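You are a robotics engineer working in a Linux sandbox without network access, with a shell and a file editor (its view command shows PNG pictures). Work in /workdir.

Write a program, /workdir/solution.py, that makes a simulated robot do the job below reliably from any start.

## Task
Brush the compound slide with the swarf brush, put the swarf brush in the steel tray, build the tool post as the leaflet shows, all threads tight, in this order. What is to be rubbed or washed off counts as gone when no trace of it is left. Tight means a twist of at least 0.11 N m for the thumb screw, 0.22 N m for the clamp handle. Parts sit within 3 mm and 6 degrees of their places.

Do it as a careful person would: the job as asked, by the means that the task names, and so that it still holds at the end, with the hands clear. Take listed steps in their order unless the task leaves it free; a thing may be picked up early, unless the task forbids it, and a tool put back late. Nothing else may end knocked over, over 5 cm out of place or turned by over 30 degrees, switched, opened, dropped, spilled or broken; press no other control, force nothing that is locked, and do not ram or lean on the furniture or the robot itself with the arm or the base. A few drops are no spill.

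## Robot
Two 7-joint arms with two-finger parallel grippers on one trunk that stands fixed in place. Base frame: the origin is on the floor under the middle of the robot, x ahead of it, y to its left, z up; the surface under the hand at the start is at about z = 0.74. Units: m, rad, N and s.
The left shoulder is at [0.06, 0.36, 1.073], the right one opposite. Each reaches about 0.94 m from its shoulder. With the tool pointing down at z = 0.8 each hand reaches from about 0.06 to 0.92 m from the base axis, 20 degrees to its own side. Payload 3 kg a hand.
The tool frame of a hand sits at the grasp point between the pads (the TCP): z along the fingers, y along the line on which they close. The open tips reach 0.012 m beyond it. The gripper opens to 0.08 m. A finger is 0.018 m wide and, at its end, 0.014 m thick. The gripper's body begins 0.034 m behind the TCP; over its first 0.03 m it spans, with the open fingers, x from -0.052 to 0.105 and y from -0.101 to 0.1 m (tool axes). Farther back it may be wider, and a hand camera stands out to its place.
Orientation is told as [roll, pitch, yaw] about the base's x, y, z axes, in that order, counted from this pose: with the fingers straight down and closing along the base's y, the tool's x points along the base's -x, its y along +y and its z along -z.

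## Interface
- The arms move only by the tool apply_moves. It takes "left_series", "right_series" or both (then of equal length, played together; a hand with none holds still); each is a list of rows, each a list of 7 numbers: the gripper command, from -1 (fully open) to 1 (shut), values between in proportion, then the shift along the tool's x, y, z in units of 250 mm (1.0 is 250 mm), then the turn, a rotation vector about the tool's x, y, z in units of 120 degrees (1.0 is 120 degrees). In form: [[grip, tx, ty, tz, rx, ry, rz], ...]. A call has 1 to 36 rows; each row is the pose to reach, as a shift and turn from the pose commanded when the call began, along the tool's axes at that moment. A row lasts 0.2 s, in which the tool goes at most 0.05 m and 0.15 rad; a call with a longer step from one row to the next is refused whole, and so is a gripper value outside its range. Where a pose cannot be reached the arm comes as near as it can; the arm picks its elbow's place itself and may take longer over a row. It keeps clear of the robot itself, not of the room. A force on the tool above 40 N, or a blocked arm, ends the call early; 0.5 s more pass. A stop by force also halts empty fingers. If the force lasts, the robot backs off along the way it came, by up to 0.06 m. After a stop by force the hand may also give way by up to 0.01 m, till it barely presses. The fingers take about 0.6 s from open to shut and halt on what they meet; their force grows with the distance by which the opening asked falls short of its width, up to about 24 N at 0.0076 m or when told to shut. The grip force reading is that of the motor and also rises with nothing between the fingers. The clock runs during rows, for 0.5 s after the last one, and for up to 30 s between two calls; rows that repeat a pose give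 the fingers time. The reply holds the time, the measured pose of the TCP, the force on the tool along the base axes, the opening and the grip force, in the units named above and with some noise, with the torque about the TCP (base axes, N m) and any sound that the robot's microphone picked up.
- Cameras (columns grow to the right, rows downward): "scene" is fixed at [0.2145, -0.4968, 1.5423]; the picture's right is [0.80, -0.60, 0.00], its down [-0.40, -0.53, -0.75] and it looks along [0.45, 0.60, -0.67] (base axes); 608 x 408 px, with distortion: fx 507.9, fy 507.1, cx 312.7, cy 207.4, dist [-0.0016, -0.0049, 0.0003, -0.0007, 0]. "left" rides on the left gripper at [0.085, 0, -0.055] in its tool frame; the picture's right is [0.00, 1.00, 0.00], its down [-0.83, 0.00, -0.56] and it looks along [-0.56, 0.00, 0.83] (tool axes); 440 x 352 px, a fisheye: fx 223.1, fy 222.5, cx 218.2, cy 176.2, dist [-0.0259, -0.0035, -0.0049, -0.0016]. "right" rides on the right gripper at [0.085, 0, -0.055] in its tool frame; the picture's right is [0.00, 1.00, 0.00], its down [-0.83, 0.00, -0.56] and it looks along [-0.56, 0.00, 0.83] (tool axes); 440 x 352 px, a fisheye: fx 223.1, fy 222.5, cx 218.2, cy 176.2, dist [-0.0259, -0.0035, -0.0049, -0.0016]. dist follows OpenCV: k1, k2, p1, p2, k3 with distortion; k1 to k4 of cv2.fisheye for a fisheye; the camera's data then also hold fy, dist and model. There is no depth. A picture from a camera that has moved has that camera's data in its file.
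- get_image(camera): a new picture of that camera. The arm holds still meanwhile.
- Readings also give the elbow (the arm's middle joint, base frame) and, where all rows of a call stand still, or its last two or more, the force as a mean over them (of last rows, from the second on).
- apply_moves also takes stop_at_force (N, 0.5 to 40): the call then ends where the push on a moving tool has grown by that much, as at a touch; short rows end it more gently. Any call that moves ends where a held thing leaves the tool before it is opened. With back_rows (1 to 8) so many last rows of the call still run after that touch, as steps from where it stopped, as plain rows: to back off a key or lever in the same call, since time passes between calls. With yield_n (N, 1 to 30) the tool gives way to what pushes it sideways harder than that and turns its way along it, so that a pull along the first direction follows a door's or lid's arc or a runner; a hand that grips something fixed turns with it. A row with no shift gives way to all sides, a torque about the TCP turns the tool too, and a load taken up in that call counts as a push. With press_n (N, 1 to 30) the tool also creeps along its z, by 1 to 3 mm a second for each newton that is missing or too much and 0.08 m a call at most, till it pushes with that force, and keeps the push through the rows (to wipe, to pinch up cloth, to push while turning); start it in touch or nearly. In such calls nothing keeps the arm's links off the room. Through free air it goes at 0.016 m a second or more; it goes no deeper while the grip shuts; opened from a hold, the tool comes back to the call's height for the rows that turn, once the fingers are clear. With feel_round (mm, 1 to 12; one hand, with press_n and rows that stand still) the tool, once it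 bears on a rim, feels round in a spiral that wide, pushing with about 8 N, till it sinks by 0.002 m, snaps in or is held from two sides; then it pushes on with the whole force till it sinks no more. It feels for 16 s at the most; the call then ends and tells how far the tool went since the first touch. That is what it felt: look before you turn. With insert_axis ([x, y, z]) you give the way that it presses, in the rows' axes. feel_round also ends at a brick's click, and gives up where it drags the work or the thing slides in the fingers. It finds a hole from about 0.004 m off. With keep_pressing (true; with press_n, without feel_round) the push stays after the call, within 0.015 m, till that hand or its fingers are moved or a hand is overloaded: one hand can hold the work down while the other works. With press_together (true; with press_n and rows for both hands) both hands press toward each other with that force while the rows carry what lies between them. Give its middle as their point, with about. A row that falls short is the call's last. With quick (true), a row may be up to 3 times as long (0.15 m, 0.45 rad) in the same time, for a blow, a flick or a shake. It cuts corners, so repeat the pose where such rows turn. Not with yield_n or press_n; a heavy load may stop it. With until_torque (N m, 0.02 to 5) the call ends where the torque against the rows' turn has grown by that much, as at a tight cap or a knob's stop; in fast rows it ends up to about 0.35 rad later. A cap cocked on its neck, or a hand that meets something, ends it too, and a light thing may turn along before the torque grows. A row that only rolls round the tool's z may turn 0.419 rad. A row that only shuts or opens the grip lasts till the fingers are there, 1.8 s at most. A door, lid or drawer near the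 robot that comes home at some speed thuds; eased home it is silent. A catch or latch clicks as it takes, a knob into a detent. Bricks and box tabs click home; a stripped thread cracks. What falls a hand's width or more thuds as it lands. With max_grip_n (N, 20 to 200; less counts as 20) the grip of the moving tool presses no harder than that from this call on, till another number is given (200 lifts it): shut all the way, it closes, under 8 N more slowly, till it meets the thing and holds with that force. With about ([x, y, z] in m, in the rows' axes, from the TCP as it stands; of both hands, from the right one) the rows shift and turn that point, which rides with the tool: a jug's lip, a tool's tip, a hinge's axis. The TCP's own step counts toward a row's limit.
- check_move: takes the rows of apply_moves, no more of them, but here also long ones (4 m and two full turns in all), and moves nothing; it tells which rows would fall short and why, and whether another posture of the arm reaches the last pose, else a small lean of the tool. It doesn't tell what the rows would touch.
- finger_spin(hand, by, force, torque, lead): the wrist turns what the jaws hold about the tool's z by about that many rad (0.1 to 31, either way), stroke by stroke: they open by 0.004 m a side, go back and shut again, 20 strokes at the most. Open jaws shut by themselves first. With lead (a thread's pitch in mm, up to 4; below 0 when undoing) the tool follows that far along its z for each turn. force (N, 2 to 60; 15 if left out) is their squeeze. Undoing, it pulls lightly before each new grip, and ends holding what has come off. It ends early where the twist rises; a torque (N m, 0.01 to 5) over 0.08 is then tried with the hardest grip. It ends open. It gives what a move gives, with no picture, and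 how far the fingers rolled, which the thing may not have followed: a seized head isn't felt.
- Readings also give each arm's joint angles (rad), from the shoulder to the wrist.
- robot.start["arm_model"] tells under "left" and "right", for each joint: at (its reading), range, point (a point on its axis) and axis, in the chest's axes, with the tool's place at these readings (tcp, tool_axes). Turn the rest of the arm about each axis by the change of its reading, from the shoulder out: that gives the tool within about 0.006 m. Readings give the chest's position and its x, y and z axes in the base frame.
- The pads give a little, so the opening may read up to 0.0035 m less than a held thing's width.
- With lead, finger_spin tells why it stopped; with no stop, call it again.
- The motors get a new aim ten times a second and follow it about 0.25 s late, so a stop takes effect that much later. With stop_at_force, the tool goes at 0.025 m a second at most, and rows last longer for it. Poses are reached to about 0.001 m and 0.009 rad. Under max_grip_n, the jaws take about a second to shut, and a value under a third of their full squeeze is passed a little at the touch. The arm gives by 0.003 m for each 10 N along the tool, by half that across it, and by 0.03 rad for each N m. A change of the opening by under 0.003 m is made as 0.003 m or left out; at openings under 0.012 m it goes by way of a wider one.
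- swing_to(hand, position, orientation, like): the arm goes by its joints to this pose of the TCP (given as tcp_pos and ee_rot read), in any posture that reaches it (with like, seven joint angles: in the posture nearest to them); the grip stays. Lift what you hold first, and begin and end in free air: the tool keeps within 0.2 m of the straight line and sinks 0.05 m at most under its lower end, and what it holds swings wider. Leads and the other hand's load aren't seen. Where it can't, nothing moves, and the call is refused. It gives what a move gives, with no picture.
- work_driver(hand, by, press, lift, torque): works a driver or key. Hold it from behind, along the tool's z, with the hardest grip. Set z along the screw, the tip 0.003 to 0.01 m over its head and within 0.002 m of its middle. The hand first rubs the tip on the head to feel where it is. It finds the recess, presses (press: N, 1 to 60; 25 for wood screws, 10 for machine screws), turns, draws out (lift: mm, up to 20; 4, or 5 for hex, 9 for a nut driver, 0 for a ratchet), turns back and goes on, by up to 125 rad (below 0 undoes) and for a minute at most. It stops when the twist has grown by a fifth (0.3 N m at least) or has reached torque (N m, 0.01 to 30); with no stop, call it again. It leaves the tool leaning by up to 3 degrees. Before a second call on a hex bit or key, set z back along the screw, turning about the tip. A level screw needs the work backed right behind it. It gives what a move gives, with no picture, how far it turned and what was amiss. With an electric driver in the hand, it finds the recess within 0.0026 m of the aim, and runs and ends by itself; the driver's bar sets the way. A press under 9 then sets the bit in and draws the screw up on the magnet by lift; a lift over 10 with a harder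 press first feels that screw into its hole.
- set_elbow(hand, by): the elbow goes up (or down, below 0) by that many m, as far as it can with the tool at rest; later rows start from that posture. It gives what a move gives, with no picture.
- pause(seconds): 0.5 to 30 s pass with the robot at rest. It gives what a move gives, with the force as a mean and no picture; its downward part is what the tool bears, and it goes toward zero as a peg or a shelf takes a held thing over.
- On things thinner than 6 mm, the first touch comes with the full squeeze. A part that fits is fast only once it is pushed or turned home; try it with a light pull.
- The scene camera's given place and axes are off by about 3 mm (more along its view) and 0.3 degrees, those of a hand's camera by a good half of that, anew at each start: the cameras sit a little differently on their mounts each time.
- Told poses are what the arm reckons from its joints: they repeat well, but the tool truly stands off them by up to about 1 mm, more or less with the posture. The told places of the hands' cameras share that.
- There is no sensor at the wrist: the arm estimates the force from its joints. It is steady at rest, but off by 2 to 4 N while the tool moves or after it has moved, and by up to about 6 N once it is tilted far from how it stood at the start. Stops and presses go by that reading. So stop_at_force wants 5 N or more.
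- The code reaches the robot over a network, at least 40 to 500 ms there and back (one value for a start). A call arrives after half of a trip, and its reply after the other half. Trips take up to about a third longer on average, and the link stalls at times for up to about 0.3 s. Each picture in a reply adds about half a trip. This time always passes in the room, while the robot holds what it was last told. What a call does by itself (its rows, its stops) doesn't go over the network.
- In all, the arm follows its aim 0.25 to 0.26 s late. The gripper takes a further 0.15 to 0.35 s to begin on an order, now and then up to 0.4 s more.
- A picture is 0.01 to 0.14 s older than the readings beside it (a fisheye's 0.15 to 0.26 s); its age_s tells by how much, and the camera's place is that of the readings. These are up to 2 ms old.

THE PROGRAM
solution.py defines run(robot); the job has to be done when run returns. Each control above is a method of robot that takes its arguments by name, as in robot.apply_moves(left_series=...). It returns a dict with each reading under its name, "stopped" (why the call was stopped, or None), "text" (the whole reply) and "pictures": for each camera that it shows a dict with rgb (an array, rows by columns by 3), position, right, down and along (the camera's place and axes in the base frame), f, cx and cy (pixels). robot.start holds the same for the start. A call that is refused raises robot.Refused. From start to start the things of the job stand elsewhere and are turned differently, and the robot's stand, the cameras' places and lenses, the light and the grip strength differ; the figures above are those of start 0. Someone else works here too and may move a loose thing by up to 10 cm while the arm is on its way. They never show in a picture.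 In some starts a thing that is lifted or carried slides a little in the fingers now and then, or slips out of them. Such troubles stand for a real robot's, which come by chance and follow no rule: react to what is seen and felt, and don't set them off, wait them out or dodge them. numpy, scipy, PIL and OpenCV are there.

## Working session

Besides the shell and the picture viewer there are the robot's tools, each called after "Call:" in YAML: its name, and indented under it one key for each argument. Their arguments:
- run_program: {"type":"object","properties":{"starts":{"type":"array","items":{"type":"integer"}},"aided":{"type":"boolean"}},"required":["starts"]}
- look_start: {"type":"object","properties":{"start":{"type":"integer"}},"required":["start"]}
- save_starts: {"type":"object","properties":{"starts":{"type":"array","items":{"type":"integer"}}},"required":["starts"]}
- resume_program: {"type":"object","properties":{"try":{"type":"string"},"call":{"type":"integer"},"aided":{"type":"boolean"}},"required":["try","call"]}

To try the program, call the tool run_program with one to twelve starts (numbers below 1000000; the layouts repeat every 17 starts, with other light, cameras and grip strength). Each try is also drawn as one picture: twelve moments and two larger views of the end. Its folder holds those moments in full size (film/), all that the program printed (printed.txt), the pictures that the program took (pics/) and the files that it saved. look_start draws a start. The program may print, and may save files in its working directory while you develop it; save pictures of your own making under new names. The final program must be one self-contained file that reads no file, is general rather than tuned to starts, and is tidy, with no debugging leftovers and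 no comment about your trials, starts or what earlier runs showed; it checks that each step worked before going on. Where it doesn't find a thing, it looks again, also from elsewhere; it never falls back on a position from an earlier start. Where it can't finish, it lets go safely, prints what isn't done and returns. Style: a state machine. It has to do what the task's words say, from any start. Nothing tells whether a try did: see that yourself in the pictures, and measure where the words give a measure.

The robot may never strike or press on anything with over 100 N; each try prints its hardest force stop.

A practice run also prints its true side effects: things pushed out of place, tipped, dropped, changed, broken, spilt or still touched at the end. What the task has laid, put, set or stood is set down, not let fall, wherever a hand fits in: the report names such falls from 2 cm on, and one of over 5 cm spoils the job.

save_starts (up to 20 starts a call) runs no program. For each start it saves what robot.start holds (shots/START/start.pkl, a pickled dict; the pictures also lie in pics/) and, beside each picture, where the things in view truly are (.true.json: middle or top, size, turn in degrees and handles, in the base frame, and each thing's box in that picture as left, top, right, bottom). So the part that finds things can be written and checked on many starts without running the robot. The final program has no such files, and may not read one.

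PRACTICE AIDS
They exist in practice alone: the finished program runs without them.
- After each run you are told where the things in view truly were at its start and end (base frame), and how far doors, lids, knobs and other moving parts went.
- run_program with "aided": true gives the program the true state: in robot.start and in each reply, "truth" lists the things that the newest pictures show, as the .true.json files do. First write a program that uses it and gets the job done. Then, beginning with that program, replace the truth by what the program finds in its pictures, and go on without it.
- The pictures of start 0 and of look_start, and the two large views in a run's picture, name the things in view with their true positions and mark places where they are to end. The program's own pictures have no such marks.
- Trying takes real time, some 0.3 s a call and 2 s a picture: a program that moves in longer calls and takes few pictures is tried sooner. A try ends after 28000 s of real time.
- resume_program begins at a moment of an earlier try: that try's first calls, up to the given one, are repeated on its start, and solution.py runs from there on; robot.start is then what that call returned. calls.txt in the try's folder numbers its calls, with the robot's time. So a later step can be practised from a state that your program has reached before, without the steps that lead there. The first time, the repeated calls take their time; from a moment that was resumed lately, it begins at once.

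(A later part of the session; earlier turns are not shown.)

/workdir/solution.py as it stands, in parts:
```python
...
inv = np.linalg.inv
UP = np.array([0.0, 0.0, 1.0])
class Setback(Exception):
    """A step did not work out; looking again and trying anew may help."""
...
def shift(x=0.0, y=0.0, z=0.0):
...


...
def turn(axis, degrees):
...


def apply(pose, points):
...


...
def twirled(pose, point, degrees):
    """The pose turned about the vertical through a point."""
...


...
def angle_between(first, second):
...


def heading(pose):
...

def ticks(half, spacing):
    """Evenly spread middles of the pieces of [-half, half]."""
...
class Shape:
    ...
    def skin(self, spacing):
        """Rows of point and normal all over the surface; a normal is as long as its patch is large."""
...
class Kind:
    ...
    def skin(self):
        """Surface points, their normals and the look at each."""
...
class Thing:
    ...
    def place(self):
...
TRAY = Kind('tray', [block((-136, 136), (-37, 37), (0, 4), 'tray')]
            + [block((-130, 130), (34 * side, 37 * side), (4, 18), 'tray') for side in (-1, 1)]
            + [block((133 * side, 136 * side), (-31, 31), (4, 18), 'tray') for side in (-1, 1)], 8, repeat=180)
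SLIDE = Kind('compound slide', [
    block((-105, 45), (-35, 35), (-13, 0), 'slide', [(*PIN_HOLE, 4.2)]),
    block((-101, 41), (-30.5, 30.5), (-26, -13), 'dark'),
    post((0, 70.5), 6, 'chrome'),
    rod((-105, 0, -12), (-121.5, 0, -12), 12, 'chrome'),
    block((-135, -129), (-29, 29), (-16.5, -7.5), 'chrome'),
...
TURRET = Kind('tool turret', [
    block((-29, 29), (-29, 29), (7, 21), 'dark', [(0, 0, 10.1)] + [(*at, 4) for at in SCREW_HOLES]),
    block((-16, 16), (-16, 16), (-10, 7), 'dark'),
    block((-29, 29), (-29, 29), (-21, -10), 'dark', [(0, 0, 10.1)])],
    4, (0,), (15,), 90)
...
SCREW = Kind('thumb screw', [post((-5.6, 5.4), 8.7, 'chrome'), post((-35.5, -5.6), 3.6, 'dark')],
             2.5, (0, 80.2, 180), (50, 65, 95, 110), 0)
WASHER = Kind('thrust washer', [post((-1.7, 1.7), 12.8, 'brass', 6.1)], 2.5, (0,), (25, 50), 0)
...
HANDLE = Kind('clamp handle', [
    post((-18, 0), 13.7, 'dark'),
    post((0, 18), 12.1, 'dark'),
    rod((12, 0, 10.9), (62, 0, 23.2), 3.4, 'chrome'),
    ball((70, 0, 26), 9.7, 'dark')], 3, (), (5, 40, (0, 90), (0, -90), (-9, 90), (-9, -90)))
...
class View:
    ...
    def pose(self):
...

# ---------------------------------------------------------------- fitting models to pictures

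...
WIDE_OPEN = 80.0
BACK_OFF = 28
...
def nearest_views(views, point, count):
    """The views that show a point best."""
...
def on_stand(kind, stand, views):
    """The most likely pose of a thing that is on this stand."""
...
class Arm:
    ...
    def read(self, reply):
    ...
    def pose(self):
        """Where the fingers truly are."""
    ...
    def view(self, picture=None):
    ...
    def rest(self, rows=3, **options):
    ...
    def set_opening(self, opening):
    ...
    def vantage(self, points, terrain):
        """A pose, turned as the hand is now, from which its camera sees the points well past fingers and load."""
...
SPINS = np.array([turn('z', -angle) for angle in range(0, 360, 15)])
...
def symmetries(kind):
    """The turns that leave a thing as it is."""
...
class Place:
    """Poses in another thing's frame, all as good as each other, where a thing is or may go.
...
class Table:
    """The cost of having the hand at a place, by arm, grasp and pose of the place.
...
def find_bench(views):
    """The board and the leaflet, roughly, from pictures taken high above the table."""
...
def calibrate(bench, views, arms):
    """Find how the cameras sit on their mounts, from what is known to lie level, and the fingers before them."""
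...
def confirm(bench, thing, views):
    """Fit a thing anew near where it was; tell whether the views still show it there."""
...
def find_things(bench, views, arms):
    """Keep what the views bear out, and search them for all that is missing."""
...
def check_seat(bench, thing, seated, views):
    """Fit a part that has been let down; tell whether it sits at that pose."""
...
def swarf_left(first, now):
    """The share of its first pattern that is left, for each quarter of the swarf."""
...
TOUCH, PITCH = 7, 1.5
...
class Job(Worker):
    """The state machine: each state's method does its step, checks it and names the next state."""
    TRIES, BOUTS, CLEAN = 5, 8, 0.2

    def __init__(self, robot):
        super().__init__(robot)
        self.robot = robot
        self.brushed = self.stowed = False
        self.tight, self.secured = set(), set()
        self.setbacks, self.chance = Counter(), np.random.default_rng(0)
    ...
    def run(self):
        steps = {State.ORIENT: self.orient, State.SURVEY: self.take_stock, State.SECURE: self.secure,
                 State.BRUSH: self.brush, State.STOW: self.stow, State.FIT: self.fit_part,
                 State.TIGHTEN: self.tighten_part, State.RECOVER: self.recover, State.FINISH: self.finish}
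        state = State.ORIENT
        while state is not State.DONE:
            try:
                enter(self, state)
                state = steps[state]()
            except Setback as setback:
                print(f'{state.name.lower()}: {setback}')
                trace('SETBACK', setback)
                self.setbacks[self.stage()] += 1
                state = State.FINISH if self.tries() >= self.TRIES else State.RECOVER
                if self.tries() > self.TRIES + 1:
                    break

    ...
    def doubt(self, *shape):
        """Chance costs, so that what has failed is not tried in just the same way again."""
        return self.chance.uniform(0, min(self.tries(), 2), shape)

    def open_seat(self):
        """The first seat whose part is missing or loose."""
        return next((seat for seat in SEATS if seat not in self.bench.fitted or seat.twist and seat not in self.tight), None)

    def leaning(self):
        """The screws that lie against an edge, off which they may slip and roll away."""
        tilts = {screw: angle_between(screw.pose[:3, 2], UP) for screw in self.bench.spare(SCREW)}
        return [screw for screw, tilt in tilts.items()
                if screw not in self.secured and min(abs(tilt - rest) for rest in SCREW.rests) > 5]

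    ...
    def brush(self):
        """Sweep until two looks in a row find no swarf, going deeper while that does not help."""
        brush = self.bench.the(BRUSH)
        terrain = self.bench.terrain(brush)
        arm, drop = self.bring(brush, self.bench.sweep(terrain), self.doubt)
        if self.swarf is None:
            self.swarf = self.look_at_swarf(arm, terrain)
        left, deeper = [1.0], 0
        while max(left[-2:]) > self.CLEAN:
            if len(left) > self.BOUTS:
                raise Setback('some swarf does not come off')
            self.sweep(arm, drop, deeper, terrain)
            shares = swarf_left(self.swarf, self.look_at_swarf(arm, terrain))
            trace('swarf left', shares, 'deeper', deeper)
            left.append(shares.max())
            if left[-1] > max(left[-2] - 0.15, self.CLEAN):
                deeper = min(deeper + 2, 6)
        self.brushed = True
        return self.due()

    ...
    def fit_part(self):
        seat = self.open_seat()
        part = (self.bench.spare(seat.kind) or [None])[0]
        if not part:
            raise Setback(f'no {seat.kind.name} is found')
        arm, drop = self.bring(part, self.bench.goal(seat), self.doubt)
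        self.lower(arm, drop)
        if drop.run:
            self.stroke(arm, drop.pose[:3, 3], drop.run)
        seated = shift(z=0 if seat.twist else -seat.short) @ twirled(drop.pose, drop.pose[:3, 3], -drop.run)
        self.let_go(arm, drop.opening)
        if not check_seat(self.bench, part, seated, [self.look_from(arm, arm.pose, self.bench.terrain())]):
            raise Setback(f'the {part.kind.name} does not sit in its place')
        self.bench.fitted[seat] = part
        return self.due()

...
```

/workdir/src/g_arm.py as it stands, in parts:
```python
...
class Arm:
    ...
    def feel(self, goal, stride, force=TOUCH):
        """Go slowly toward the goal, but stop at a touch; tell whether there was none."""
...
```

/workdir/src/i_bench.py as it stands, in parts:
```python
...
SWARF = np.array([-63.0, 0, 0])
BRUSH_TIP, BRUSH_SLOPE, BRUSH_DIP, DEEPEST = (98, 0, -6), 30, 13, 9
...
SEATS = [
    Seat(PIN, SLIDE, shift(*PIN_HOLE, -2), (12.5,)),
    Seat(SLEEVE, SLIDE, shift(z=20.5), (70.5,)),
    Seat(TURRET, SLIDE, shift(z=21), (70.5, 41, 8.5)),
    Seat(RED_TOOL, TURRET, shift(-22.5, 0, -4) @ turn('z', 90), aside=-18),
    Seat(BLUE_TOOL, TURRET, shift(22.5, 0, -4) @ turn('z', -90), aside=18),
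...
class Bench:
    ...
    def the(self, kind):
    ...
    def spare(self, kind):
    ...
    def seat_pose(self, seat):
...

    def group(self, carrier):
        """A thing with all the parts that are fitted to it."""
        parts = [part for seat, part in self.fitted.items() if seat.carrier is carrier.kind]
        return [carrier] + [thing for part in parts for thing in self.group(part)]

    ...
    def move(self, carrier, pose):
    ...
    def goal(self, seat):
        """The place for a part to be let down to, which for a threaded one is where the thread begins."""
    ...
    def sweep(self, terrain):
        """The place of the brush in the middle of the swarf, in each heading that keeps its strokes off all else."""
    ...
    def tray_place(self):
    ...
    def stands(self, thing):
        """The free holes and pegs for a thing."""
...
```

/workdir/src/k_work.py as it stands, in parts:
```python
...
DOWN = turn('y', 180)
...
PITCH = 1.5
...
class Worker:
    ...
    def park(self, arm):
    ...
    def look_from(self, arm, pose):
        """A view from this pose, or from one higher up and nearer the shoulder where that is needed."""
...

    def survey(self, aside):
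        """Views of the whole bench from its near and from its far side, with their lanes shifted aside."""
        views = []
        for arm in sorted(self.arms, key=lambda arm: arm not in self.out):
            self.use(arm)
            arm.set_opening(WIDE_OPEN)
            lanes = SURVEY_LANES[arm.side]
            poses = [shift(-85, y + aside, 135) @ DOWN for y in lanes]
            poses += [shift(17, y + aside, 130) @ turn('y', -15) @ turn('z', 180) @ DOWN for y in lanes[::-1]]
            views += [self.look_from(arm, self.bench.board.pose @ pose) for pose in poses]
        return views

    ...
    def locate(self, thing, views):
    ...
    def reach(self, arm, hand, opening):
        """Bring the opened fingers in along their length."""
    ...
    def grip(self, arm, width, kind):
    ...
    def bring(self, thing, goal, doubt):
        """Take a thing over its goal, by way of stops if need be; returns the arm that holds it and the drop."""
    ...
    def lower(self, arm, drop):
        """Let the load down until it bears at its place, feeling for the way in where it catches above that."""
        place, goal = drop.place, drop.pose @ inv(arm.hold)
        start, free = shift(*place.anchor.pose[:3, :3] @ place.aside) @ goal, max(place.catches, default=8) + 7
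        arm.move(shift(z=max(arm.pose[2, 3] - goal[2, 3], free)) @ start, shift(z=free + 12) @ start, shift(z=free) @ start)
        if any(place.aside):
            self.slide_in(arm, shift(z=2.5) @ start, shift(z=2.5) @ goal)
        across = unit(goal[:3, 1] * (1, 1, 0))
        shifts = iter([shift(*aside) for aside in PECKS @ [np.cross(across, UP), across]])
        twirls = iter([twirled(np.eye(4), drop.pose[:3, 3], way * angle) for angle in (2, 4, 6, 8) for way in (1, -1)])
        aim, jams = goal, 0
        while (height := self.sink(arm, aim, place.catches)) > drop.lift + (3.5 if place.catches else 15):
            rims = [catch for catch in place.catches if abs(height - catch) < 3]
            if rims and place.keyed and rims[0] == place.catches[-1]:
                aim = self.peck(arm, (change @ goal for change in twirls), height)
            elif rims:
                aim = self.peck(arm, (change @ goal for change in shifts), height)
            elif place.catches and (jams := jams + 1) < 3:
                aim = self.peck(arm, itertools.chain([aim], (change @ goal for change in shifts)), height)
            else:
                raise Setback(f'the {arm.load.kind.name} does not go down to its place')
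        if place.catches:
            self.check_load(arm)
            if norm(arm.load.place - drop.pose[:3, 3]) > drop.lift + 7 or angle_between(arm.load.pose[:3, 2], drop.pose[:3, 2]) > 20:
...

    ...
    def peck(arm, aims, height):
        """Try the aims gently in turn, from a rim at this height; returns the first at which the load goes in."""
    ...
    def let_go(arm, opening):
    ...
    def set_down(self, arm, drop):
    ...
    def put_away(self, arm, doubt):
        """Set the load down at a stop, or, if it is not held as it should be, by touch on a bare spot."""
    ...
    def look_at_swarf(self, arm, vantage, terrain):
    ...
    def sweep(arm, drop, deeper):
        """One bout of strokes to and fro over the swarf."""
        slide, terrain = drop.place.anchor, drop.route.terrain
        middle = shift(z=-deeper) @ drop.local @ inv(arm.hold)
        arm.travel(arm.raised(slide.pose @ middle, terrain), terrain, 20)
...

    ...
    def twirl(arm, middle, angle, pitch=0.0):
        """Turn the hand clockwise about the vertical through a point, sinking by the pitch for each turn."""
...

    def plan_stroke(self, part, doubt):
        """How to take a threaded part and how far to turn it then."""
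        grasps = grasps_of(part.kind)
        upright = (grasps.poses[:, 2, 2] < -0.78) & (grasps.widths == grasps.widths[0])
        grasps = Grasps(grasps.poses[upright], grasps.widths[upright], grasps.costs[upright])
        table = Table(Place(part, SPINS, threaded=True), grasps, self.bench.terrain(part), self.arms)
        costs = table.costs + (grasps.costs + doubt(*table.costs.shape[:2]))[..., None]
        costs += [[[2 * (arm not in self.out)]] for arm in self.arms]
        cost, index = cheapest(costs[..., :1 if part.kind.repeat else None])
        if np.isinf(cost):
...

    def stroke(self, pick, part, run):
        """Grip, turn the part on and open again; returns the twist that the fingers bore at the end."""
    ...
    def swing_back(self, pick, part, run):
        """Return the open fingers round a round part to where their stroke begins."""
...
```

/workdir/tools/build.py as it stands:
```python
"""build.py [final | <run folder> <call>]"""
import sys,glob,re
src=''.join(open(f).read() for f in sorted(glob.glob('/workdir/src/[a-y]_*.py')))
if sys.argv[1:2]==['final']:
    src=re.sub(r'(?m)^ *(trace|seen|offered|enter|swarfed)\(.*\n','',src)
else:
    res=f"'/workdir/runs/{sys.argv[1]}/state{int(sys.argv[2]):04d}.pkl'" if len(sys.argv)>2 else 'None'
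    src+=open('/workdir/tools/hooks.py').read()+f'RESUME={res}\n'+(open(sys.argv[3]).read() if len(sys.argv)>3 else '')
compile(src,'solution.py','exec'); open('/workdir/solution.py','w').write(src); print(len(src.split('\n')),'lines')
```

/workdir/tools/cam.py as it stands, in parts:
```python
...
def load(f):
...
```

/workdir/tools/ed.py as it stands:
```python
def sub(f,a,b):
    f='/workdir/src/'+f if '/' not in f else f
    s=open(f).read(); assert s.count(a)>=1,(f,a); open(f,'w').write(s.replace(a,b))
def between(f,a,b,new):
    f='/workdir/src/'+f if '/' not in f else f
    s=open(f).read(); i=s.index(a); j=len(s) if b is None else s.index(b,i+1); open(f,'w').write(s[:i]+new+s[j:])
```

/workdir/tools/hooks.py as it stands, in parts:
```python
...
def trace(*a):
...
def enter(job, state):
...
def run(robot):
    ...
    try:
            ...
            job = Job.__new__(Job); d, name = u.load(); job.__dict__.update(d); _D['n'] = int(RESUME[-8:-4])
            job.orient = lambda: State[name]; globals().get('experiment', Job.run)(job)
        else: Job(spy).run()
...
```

```bash
cd /workdir && cat > src/l_job.py <<'EOF'


# ---------------------------------------------------------------- the job

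class State(Enum):
    ORIENT = auto()
    SURVEY = auto()
    SECURE = auto()
    BRUSH = auto()
    STOW = auto()
    FIT = auto()
    SCREW_DOWN = auto()
    SQUARE = auto()
    CLAMP = auto()
    INSPECT = auto()
    RECOVER = auto()
    FINISH = auto()
    DONE = auto()


class Job(Worker):
    """The state machine: each state's method does its step, checks it and names the next state."""
    TRIES, BOUTS, CLEAN = 6, 8, 0.25

    def __init__(self, robot):
        super().__init__(robot)
        self.robot = robot
        self.brushed = self.stowed = False
        self.tight, self.secured, self.turned = set(), set(), Counter()
        self.setbacks, self.chance = Counter(), np.random.default_rng(0)
        self.surveys = self.squarings = 0
        self.swarf = self.vantage = self.unproven = None
        self.faults = []

    def run(self):
        state = State.ORIENT
        while state is not State.DONE:
            try:
                enter(self, state)
                state = getattr(self, state.name.lower())()
            except Setback as setback:
                print(f'{state.name.lower()}: {setback}')
                trace('SETBACK', setback)
                self.setbacks[self.stage()] += 1
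                state = State.RECOVER if self.tries() <= self.TRIES + 1 else State.DONE
        self.report()

    def stage(self):
        return self.brushed, self.stowed, len(self.secured), len(self.tight), self.bench and self.open_seat()

    def tries(self):
        return self.setbacks[self.stage()]

    def doubt(self, *shape):
        """Chance costs, so that what has failed is not tried in just the same way again."""
        return self.chance.uniform(0, min(self.tries(), 2), shape)

    def open_seat(self):
        """The first seat whose part is missing or loose."""
        return next((seat for seat in SEATS if seat not in self.bench.fitted or seat.twist and seat not in self.tight), None)

    def leaning(self):
        """The screws that lie against an edge, off which they may slip and roll away."""
        tilts = {screw: angle_between(screw.pose[:3, 2], UP) for screw in self.bench.spare(SCREW)}
        return [screw for screw, tilt in tilts.items()
                if screw not in self.secured and min(abs(tilt - rest) for rest in SCREW.rests) > 5]

    def due(self):
        seat = self.open_seat()
        if self.leaning():
            return State.SECURE
        if not self.brushed:
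            return State.BRUSH
        if not self.stowed:
            return State.STOW
        if not seat:
            return State.INSPECT
        if seat in self.bench.fitted:
            return State.CLAMP if seat.kind is HANDLE else State.SCREW_DOWN
        if seat.kind is WASHER and abs(self.bench.skew()) > 2 and self.squarings < 3:
            return State.SQUARE
        return State.FIT

    def prove(self, views):
        """Count the part that was last put in as fitted only if the views show it in its seat."""
        seat, part = self.unproven
        left = max(1 - self.turned[seat] / seat.turns, 0) if seat.twist else 0
        seated = shift(z=seat.short * left) @ self.bench.seat_pose(seat)
        self.bench.fitted.pop(seat, None)
        if check_seat(self.bench, part, on_stand(part.kind, seated, views)[0] if part.kind is HANDLE else seated, views):
            self.bench.fitted[seat] = part
            self.unproven = self.unproven if seat.twist else None
        return seat in self.bench.fitted

    def prove_from(self, arm):
        seat, part = self.unproven
        views = [self.look_from(arm, arm.pose)]
        if seat in self.bench.fitted:
            self.locate(self.bench.the(TURRET), views)
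        if not self.prove(views):
            raise Setback(f'the {part.kind.name} does not sit in its place')

    def orient(self):
        if self.tries():
            for arm in self.arms:
                self.park(arm)
        self.bench = find_bench([arm.view(None if self.tries() else self.robot.start['pictures'][arm.side]) for arm in self.arms])
        return State.SURVEY

    def survey(self):
        views = self.look_around((0, 45, -45)[self.surveys % 3])
        if not self.surveys:
            calibrate(self.bench, views, self.arms)
        if self.unproven:
            seat, part = self.unproven
            nearest = nearest_views(views, part.place, 4)
            confirm(self.bench, self.bench.the(seat.carrier), nearest)
            if not self.prove(nearest):
                self.unproven, self.turned[seat] = None, 0
        find_things(self.bench, views, self.arms)
        for arm in self.arms:
            arm.offset = shift(*arm.pads)
        self.surveys += 1
        return self.due()

    def secure(self):
        screw = self.leaning()[0]
        self.secured.add(screw)
        holes = self.bench.stands(screw)
        if holes:
            self.set_down(*self.bring(screw, holes[0], self.doubt))
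        return self.due()

    def brush(self):
        """Sweep until two looks in a row find no swarf, going deeper while that does not help."""
        brush, slide = self.bench.the(BRUSH), self.bench.the(SLIDE)
        arm, drop = self.bring(brush, self.bench.sweep(self.bench.terrain(brush)), self.doubt)
        terrain = drop.route.terrain
        if self.swarf is None:
            points = apply(slide.pose, SWARF + [(x, y, 0.5) for x in ticks(40, 12) for y in ticks(34, 12)])
            self.vantage = inv(slide.pose) @ arm.vantage(points, terrain)
            self.swarf = self.look_at_swarf(arm, self.vantage, terrain)
        left, deeper = [1.0], 0
        while max(left[-2:]) > self.CLEAN:
            if len(left) > self.BOUTS:
                raise Setback('some swarf does not come off')
            drop = drop.route.drop(arm)
            if drop.place is not drop.route.goal:
                raise Setback('the swarf brush has turned in the fingers')
            self.sweep(arm, drop, deeper)
            left.append(swarf_left(self.swarf, self.look_at_swarf(arm, self.vantage, terrain)))
            if left[-1] > max(left[-2] - 0.3, self.CLEAN):
                deeper = min(deeper + 3, DEEPEST)
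        self.brushed = True
        return self.due()

    def stow(self):
        brush = self.bench.the(BRUSH)
        arm, drop = self.bring(brush, self.bench.tray_place(), self.doubt)
        self.set_down(arm, drop)
        self.locate(brush, [self.look_from(arm, shift(z=70) @ arm.pose)])
        if not self.bench.in_tray(brush):
            raise Setback('the swarf brush does not lie in the tray')
        self.stowed = True
        return self.due()

    def fit(self):
        seat = self.open_seat()
        parts = self.bench.spare(seat.kind)
        if not parts:
            raise Setback(f'no {seat.kind.name} is found')
        part = parts[self.tries() // 2 % len(parts)]
        arm, drop = self.bring(part, self.bench.goal(seat), self.doubt)
        self.lower(arm, drop)
        self.unproven = seat, part
        if drop.run:
            self.twirl(arm, drop.pose[:3, 3], drop.run, PITCH)
            self.turned[seat] += drop.run / 360
        self.let_go(arm, drop.opening)
        self.prove_from(arm)
        return self.due()

    def screw_down(self):
        """Turn a screw in until it has all its turns and resists, or the fingers must be slipping on it."""
        seat, screw = self.unproven
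        screw.pose = shift(z=self.bench.seat_pose(seat)[2, 3] + 2 - screw.place[2]) @ screw.pose
        pick, run = self.plan_stroke(screw, self.doubt)
        self.reach(pick.arm, pick.hand, pick.opening)
        twists = []
        while True:
            twists.append(self.stroke(pick, screw, run))
            self.turned[seat] += run / 360
            beyond = self.turned[seat] - seat.turns
            if beyond > 2 or beyond > 0.2 and sum(twists[-2:]) > 2 * seat.twist:
                break
            self.swing_back(pick, screw, run)
        self.let_go(pick.arm, pick.opening)
        self.prove_from(pick.arm)
        self.tight.add(seat)
        self.unproven = None
        return self.due()

    def square(self):
        """Turn the turret back to the middle of its play on the pin, from which the screws have dragged it."""
        self.squarings += 1
        turret = self.bench.the(TURRET)
        pick = self.plan_grip(turret, self.doubt)
        self.reach(pick.arm, pick.hand, pick.opening)
        self.grip(pick.arm, pick.width, TURRET)
        skew = self.bench.skew()
        self.twirl(pick.arm, turret.place, skew - 1)
        self.bench.move(turret, twirled(turret.pose, turret.place, -skew))
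        self.let_go(pick.arm, pick.opening)
        self.locate(turret, [self.look_from(pick.arm, pick.arm.pose)])
        trace('skew', skew, '->', self.bench.skew())
        return self.due()

    def clamp(self):
        seat, handle = self.unproven
        twists = []
        while len(twists) < 12 and (len(twists) < 3 or min(twists[-3:]) < 0.15):
            pick, run = self.plan_stroke(handle, self.doubt)
            self.reach(pick.arm, pick.hand, pick.opening)
            twists.append(self.stroke(pick, handle, run))
            self.turned[seat] += run / 360
            self.let_go(pick.arm, pick.opening)
            meant = handle.pose
            self.prove_from(pick.arm)
            trace('lever lag', heading(inv(meant) @ handle.pose), 'turned', self.turned[seat], 'skew', self.bench.skew())
        self.tight.add(seat)
        self.unproven = None
        return self.due()

    def inspect(self):
        """See that the later steps have left the earlier parts in their places."""
        arm, turret = self.out[0], self.bench.the(TURRET)
        arm.set_opening(WIDE_OPEN)
        views = [self.look_from(arm, shift(*turret.place + (-30, way, 110)) @ turn('z', way / 2) @ DOWN) for way in (70, 0, -70)]
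        self.locate(turret, views)
        trace('skew', self.bench.skew())
        if abs(self.bench.skew()) > 6:
            self.faults.append('the tool turret sits askew')
        for seat, part in self.bench.fitted.items():
            if seat.carrier is TURRET and not check_seat(self.bench, part, self.bench.seat_pose(seat), views):
                self.faults.append(f'a {part.kind.name} has shifted')
        return State.FINISH

    def recover(self):
        """Empty the hands and take them off the work."""
        for arm in self.out:
            arm.rest()
            if arm.asked == 0 and arm.opening > 2 and not (arm.load and self.tries() > self.TRIES):
                if arm.load and not self.unproven:
                    self.put_away(arm, self.doubt)
                else:
                    self.let_go(arm, arm.opening + 5)
            elif self.bench:
                arm.load = None
                arm.feel(arm.pose @ shift(z=-BACK_OFF), 5, 15)
        if self.tries() >= self.TRIES:
            return State.FINISH
        return State.SURVEY if self.bench else State.ORIENT

    def finish(self):
        for arm in self.arms:
            self.park(arm)
        return State.DONE

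    def report(self):
        fitted = self.bench.fitted if self.bench else {}
        undone = ['brush the compound slide'] * (not self.brushed) + ['put the swarf brush in the tray'] * (not self.stowed)
        undone += [f'fit a {seat.kind.name}' for seat in SEATS if seat not in fitted]
        undone += [f'tighten a {seat.kind.name}' for seat in SEATS if seat.twist and seat not in self.tight]
        print('Not done: ' + '; '.join(undone + self.faults) if undone or self.faults else 'The job is done.')


def run(robot):
    Job(robot).run()
EOF
cat > /tmp/e4.py <<'EOF'
exec(open('/workdir/tools/ed.py').read())
sub('k_work.py',"def survey(self, aside)","def look_around(self, aside)")
sub('k_work.py',"-0.9995","-0.9999")
between('k_work.py',"            rims = [catch for","            else:\n                raise Setback(f'the {arm.load.kind.name} does not go down",'''            rims = [catch for catch in place.catches if abs(height - catch) < 3 or height > catch == place.catches[0]]
            if rims:
                changes = twirls if place.keyed and rims[0] == place.catches[-1] else shifts
                aim = self.peck(arm, (change @ goal for change in changes), height)
            elif place.catches and (jams := jams + 1) < 3:
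                arm.feel(shift(z=max(height - 8, -2)) @ aim, 0.7, 2 * TOUCH)
                trace('pushed', (arm.pose - aim)[:3, 3], arm.force)
''')
sub('k_work.py','''    def plan_stroke(self, part, doubt):
        """How to take a threaded part and how far to turn it then."""
''','''    def plan_grip(self, part, doubt, threaded=False):
        """How to take a part that is fitted, and how far it can be turned then."""
''')
sub('k_work.py',"Table(Place(part, SPINS, threaded=True), grasps,","Table(Place(part, symmetries(part.kind) if not threaded else SPINS, threaded=threaded), grasps,")
sub('k_work.py',"costs[..., :1 if part.kind.repeat else None]","costs[..., :1 if part.kind is HANDLE else None]")
sub('l_job.py',"self.plan_stroke(screw, self.doubt)","self.plan_grip(screw, self.doubt, threaded=True)")
sub('l_job.py',"self.plan_stroke(handle, self.doubt)","self.plan_grip(handle, self.doubt, threaded=True)")
sub('l_job.py',"pick = self.plan_grip(turret, self.doubt)","pick, _ = self.plan_grip(turret, self.doubt)")
sub('i_bench.py',"    def group(self, carrier):",'''    def skew(self):
        """The angle by which the turret is turned off its place on the slide."""
        return heading(inv(self.the(SLIDE).pose) @ self.the(TURRET).pose)

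    def in_tray(self, brush):
        points = apply(inv(self.the(TRAY).pose) @ brush.pose, BRUSH.skin[0])
        return np.all(np.abs(points) < (136, 37, 26))

    def group(self, carrier):''')
sub('/workdir/tools/hooks.py',"job.orient = lambda: State[name];","job.orient = lambda: State[name];")
EOF
python3 /tmp/e4.py; grep -n "glide\|\.survey(" src/*.py; python3 tools/build.py; python3 -m pyflakes solution.py 2>/dev/null | head
```

```text
2315 lines
```

```bash
cd /workdir && cat > /tmp/e5.py <<'EOF'
exec(open('/workdir/tools/ed.py').read())
between('l_job.py',"    def secure(self):","    def brush(self)",'''    def secure(self):
        screw = self.leaning()[0]
        holes = self.bench.stands(screw)
        if holes and self.tries() < 3:
            self.set_down(*self.bring(screw, holes[0], self.doubt))
        self.secured.add(screw)
        return self.due()

''')
between('l_job.py',"            if arm.asked == 0 and arm.opening > 2","        if self.tries() >= self.TRIES:",'''            holding = arm.asked == 0 and arm.opening > 1
            if holding and arm.load and arm.load not in (self.unproven or ()):
                self.put_away(arm, self.doubt)
            elif holding:
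                self.let_go(arm, arm.opening + 5)
            elif self.bench:
                arm.load = None
                arm.feel(arm.pose @ shift(z=-BACK_OFF), 5, 15)
''')
sub('k_work.py',"middle = shift(z=-deeper) @ drop.local","middle = shift(z=drop.lift - deeper) @ drop.local")
EOF
python3 /tmp/e5.py; export OMP_NUM_THREADS=1 OPENBLAS_NUM_THREADS=1; python3 tools/build.py; python3 tools/plan.py 0,3
```

```text
2315 lines
{'swarf brush': 184, 'index pin': 576, 'centre sleeve': 1139, 'tool turret': 294, 'red tool': 672, 'blue tool': 672, 'thumb screw': 719, 'thrust washer': 126, 'spacing collar': 857, 'clamp handle': 3096} 5.880086421966553
L3 52s bru:l21/10 bru:l2/0 pin:r12/12 sle:r12/12 tur:l12/12 red:r5/5 blu:l12/12 scr:r26/25(4,0)>F>r20/60[90@0,2] scr:r21/60[75@20,2] scr:r29/52[90@20,2] scr:r50/30(4,0)[90@0,2] was:r3/5 col:r30/30 han:r4/0[180@0,1]
L0 52s bru:l12/18 bru:l1/0 pin:l0/0 sle:r30/30 tur:l5/5 red:r12/12 blu:l2/0 scr:l1/5w44>F>l28/52[90@0,2] scr:r36/30w44>F>r20/60[90@0,2] scr:l22/60(4,2)[90@0,2] scr:r14/37[90@0,2] was:l4/0 col:l20/20 han:r27/30[180@0,1]
```

Call:
run_program:
  starts: [0,1,3,5]
  aided: true

```text
start 0: the program ran to its end; ended at 2682 s after 1203 calls; force stops 0; side effects: none; picture: runs/027_start0/film.png
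truly, at the start (base frame, m): swarf brush middle [0.66, 0.3, 0.768], turned -90.0 degrees; compound slide middle [0.77, 0.074, 0.803], turned -90.0 degrees; post tray top [0.745, 0.437, 0.759], turned -90.0 degrees; index pin middle [0.626, -0.073, 0.765], turned -56.0 degrees; centre sleeve middle [0.771, -0.24, 0.776], turned 130.0 degrees; tool turret middle [0.853, 0.29, 0.776], turned -174.0 degrees; blue turning tool middle [0.783, 0.347, 0.768], turned -90.0 degrees; red turning tool middle [0.782, -0.085, 0.768], turned 90.0 degrees; thrust washer middle [0.66, -0.143, 0.764], turned -90.0 degrees; spacing collar middle [0.66, -0.232, 0.762], turned -120.0 degrees; thumb screw middle [0.871, -0.027, 0.762], turned -71.0 degrees; thumb screw middle [0.599, -0.172, 0.756], turned 123.0 degrees; thumb screw middle [0.628, 0.019, 0.762], turned 149.0 degrees; thumb screw middle [0.749, 0.269, 0.762], turned 117.0 degrees; clamp handle middle [0.8, -0.16, 0.781], turned 0.0 degrees; green brush bristles middle [0.66, 0.199, 0.769], turned to 0.6 degrees (shut 0.0, open 50.0)
truly, at the end (base frame, m): swarf brush middle [0.714, 0.437, 0.766], turned 0.0 degrees; compound slide middle [0.769, 0.075, 0.803], turned -90.0 degrees; post tray top [0.745, 0.437, 0.759], turned -90.0 degrees; tool turret middle [0.769, 0.136, 0.802], turned -180.0 degrees; blue turning tool middle [0.773, 0.159, 0.798], turned -90.0 degrees; red turning tool middle [0.765, 0.112, 0.798], turned 92.0 degrees; thrust washer middle [0.769, 0.135, 0.825], turned -4.0 degrees; spacing collar middle [0.769, 0.135, 0.834], turned -78.0 degrees; thumb screw middle [0.747, 0.113, 0.825], turned -44.0 degrees; thumb screw middle [0.792, 0.158, 0.825], turned -158.0 degrees; thumb screw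 middle [0.792, 0.113, 0.825], turned -122.0 degrees; thumb screw middle [0.747, 0.158, 0.825], turned 56.0 degrees; clamp handle middle [0.736, 0.136, 0.874], turned 179.0 degrees; steel tray middle [0.745, 0.437, 0.764], turned -90.0 degrees
truly, parts that move: green brush bristles turns from 0 (shut) to 50 (open) degrees: 0.6 at the start, -16.9 to 0.6 on the way, 0.5 at the end
solution.py:1634: RuntimeWarning: invalid value encountered in divide
  starts = [grasped.pose, load.pose] + [slides[i] for i in np.argsort(-gained / (shown + shown.mean()))[:3]]
fit: the index pin does not sit in its place
fit: the thumb screw is no longer where it was
fit: the right arm was held up: it fell short
clamp: the clamp handle is not between the fingers as meant
fit: the clamp handle is not between the fingers as meant
fit: the clamp handle is not between the fingers as meant
fit: the left arm was held up: it fell short
recover: the left arm was held up: stopped in row 2 (left hand): the held thing left the tool; the commanded pose is now the measured one
Not done: fit a clamp handle; tighten a clamp handle

start 1: the program ran to its end; ended at 888 s after 339 calls; force stops 0; side effects: post brush was dropped, not set down; picture: runs/027_start1/film.png
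truly, at the start (base frame, m): swarf brush middle [0.66, 0.3, 0.768], turned -90.0 degrees; compound slide middle [0.77, 0.074, 0.803], turned -90.0 degrees; post tray top [0.745, 0.437, 0.759], turned -90.0 degrees; index pin middle [0.836, -0.02, 0.765], turned -174.0 degrees; centre sleeve middle [0.723, -0.223, 0.776], turned -140.0 degrees; tool turret middle [0.776, 0.229, 0.776], turned -3.0 degrees; blue turning tool middle [0.783, 0.347, 0.768], turned -90.0 degrees; red turning tool middle [0.782, -0.085, 0.768], turned 90.0 degrees; thrust washer middle [0.66, -0.143, 0.764], turned -90.0 degrees; spacing collar middle [0.633, 0.066, 0.762], turned -155.0 degrees; thumb screw middle [0.687, -0.037, 0.762], turned 168.0 degrees; thumb screw middle [0.599, 0.236, 0.756], turned 173.0 degrees; thumb screw middle [0.588, -0.055, 0.761], turned 149.0 degrees; thumb screw middle [0.65, -0.264, 0.761], turned 166.0 degrees; clamp handle middle [0.8, -0.16, 0.781], turned 0.0 degrees; green brush bristles middle [0.66, 0.199, 0.769], turned to 0.6 degrees (shut 0.0, open 50.0)
truly, at the end (base frame, m): swarf brush middle [0.66, 0.103, 0.779], turned -16.0 degrees; compound slide middle [0.77, 0.074, 0.803], turned -90.0 degrees; post tray top [0.745, 0.437, 0.759], turned -90.0 degrees; index pin middle [0.836, -0.02, 0.765], turned -174.0 degrees; centre sleeve middle [0.723, -0.223, 0.776], turned -140.0 degrees; tool turret middle [0.776, 0.229, 0.776], turned -3.0 degrees; blue turning tool middle [0.783, 0.347, 0.768], turned -90.0 degrees; red turning tool middle [0.782, -0.085, 0.768], turned 90.0 degrees; thrust washer middle [0.66, -0.143, 0.764], turned -90.0 degrees; spacing collar middle [0.633, 0.066, 0.762], turned -155.0 degrees; thumb screw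 middle [0.687, -0.037, 0.762], turned 168.0 degrees; thumb screw middle [0.659, 0.135, 0.776], turned 85.0 degrees; thumb screw middle [0.588, -0.055, 0.761], turned 149.0 degrees; thumb screw middle [0.65, -0.264, 0.761], turned 166.0 degrees; clamp handle middle [0.802, -0.16, 0.778], turned 0.0 degrees; steel tray middle [0.745, 0.437, 0.764], turned -90.0 degrees
truly, parts that move: green brush bristles turns from 0 (shut) to 50 (open) degrees: 0.6 at the start, -34.8 to 0.6 on the way, 0.4 at the end
brush: some swarf does not come off
brush: the left arm was held up: stopped in row 4 (left hand): the held thing left the tool; the commanded pose is now the measured one
brush: the swarf brush is not found
brush: no way is found to bring the swarf brush to its place
brush: no way is found to bring the swarf brush to its place
brush: no way is found to bring the swarf brush to its place
Not done: brush the compound slide; put the swarf brush in the tray; fit a index pin; fit a centre sleeve; fit a tool turret; fit a red tool; fit a blue tool; fit a thumb screw; fit a thumb screw; fit a thumb screw; fit a thumb screw; fit a thrust washer; fit a spacing collar; fit a clamp handle; tighten a thumb screw; tighten a thumb screw; tighten a thumb screw; tighten a thumb screw; tighten a clamp handle

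start 3: the program ran to its end; ended at 1750 s after 757 calls; force stops 0; side effects: none; picture: runs/027_start3/film.png
truly, at the start (base frame, m): swarf brush middle [0.66, 0.15, 0.768], turned -90.0 degrees; compound slide middle [0.77, -0.076, 0.803], turned -90.0 degrees; post tray top [0.745, 0.287, 0.759], turned -90.0 degrees; centre sleeve middle [0.756, -0.368, 0.776], turned -51.0 degrees; tool turret middle [0.736, 0.08, 0.776], turned -175.0 degrees; blue turning tool middle [0.783, 0.197, 0.768], turned -90.0 degrees; red turning tool middle [0.782, -0.235, 0.768], turned 90.0 degrees; thrust washer middle [0.66, -0.293, 0.764], turned -90.0 degrees; spacing collar middle [0.856, -0.084, 0.762], turned -163.0 degrees; thumb screw middle [0.876, -0.22, 0.762], turned -24.0 degrees; thumb screw middle [0.864, -0.142, 0.762], turned -77.0 degrees; thumb screw middle [0.663, 0.011, 0.762], turned -49.0 degrees; thumb screw middle [0.624, -0.047, 0.762], turned -21.0 degrees; clamp handle middle [0.8, -0.31, 0.781], turned 0.0 degrees; green brush bristles middle [0.66, 0.049, 0.769], turned to 0.6 degrees (shut 0.0, open 50.0); steel tray middle [0.745, 0.287, 0.764], turned -90.0 degrees
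truly, at the end (base frame, m): swarf brush middle [0.718, 0.286, 0.766], turned 0.0 degrees; compound slide middle [0.77, -0.076, 0.803], turned -90.0 degrees; post tray top [0.745, 0.287, 0.759], turned -90.0 degrees; tool turret middle [0.77, -0.015, 0.802], turned 85.0 degrees; blue turning tool middle [0.778, 0.007, 0.798], turned -96.0 degrees; red turning tool middle [0.767, -0.037, 0.798], turned 86.0 degrees; thrust washer middle [0.66, -0.293, 0.764], turned -90.0 degrees; spacing collar middle [0.856, -0.084, 0.762], turned -163.0 degrees; thumb screw middle [0.876, -0.22, 0.762], turned -24.0 degrees; thumb screw middle [0.725, 0.1, 0.762], turned -160.0 degrees; thumb screw middle [0.659, 0.016, 0.762], turned 73.0 degrees; thumb screw middle [0.75, 0.009, 0.825], turned 65.0 degrees; clamp handle middle [0.801, -0.31, 0.778], turned 0.0 degrees
truly, parts that move: green brush bristles turns from 0 (shut) to 50 (open) degrees: 0.6 at the start, -17.4 to 0.6 on the way, 0.5 at the end
fit: the thumb screw is not between the fingers as meant
fit: the thumb screw is not between the fingers as meant
fit: no hold is found to bring the thumb screw to its place
fit: the right arm was held up: stopped in row 6 (right hand): the held thing left the tool; the commanded pose is now the measured one
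fit: no hold is found to bring the thumb screw to its place
fit: no hold is found to bring the thumb screw to its place
Not done: fit a thumb screw; fit a thumb screw; fit a thumb screw; fit a thrust washer; fit a spacing collar; fit a clamp handle; tighten a thumb screw; tighten a thumb screw; tighten a thumb screw; tighten a clamp handle

start 5: the program ran to its end; ended at 2497 s after 1163 calls; force stops 0; side effects: none; picture: runs/027_start5/film.png
truly, at the start (base frame, m): swarf brush middle [0.66, 0.3, 0.768], turned -90.0 degrees; compound slide middle [0.77, 0.074, 0.803], turned -90.0 degrees; post tray top [0.745, 0.437, 0.759], turned -90.0 degrees; centre sleeve middle [0.874, 0.077, 0.776], turned -131.0 degrees; tool turret middle [0.851, 0.245, 0.776], turned -26.0 degrees; blue turning tool middle [0.783, 0.347, 0.768], turned -90.0 degrees; red turning tool middle [0.782, -0.085, 0.768], turned 90.0 degrees; thrust washer middle [0.66, -0.143, 0.764], turned -90.0 degrees; spacing collar middle [0.708, 0.011, 0.762], turned 6.0 degrees; thumb screw middle [0.597, 0.018, 0.755], turned 175.0 degrees; thumb screw middle [0.589, -0.182, 0.747], turned -146.0 degrees; thumb screw middle [0.717, -0.114, 0.762], turned -142.0 degrees; thumb screw middle [0.857, -0.303, 0.747], turned 58.0 degrees; clamp handle middle [0.8, -0.16, 0.781], turned 0.0 degrees; green brush bristles middle [0.66, 0.199, 0.769], turned to 0.6 degrees (shut 0.0, open 50.0)
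truly, at the end (base frame, m): swarf brush middle [0.716, 0.437, 0.766], turned -1.0 degrees; compound slide middle [0.769, 0.075, 0.803], turned -90.0 degrees; post tray top [0.745, 0.437, 0.759], turned -90.0 degrees; tool turret middle [0.77, 0.136, 0.802], turned 1.0 degrees; blue turning tool middle [0.773, 0.158, 0.798], turned -89.0 degrees; red turning tool middle [0.767, 0.112, 0.798], turned 93.0 degrees; thrust washer middle [0.769, 0.135, 0.825], turned -92.0 degrees; spacing collar middle [0.769, 0.135, 0.834], turned 54.0 degrees; thumb screw middle [0.792, 0.159, 0.825], turned 161.0 degrees; thumb screw middle [0.747, 0.158, 0.825], turned 27.0 degrees; thumb screw middle [0.793, 0.114, 0.825], turned -124.0 degrees; thumb screw middle [0.748, 0.113, 0.825], turned -96.0 degrees; clamp handle middle [0.802, 0.136, 0.875], turned 1.0 degrees; steel tray middle [0.745, 0.437, 0.764], turned -90.0 degrees
truly, parts that move: green brush bristles turns from 0 (shut) to 50 (open) degrees: 0.6 at the start, -17.1 to 0.6 on the way, 0.5 at the end
fit: the right arm was held up: it fell short
clamp: the clamp handle is not between the fingers as meant
fit: the clamp handle is not between the fingers as meant
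fit: the clamp handle is not between the fingers as meant
fit: the clamp handle is not between the fingers as meant
fit: the clamp handle is not between the fingers as meant
Not done: fit a clamp handle; tighten a clamp handle
```

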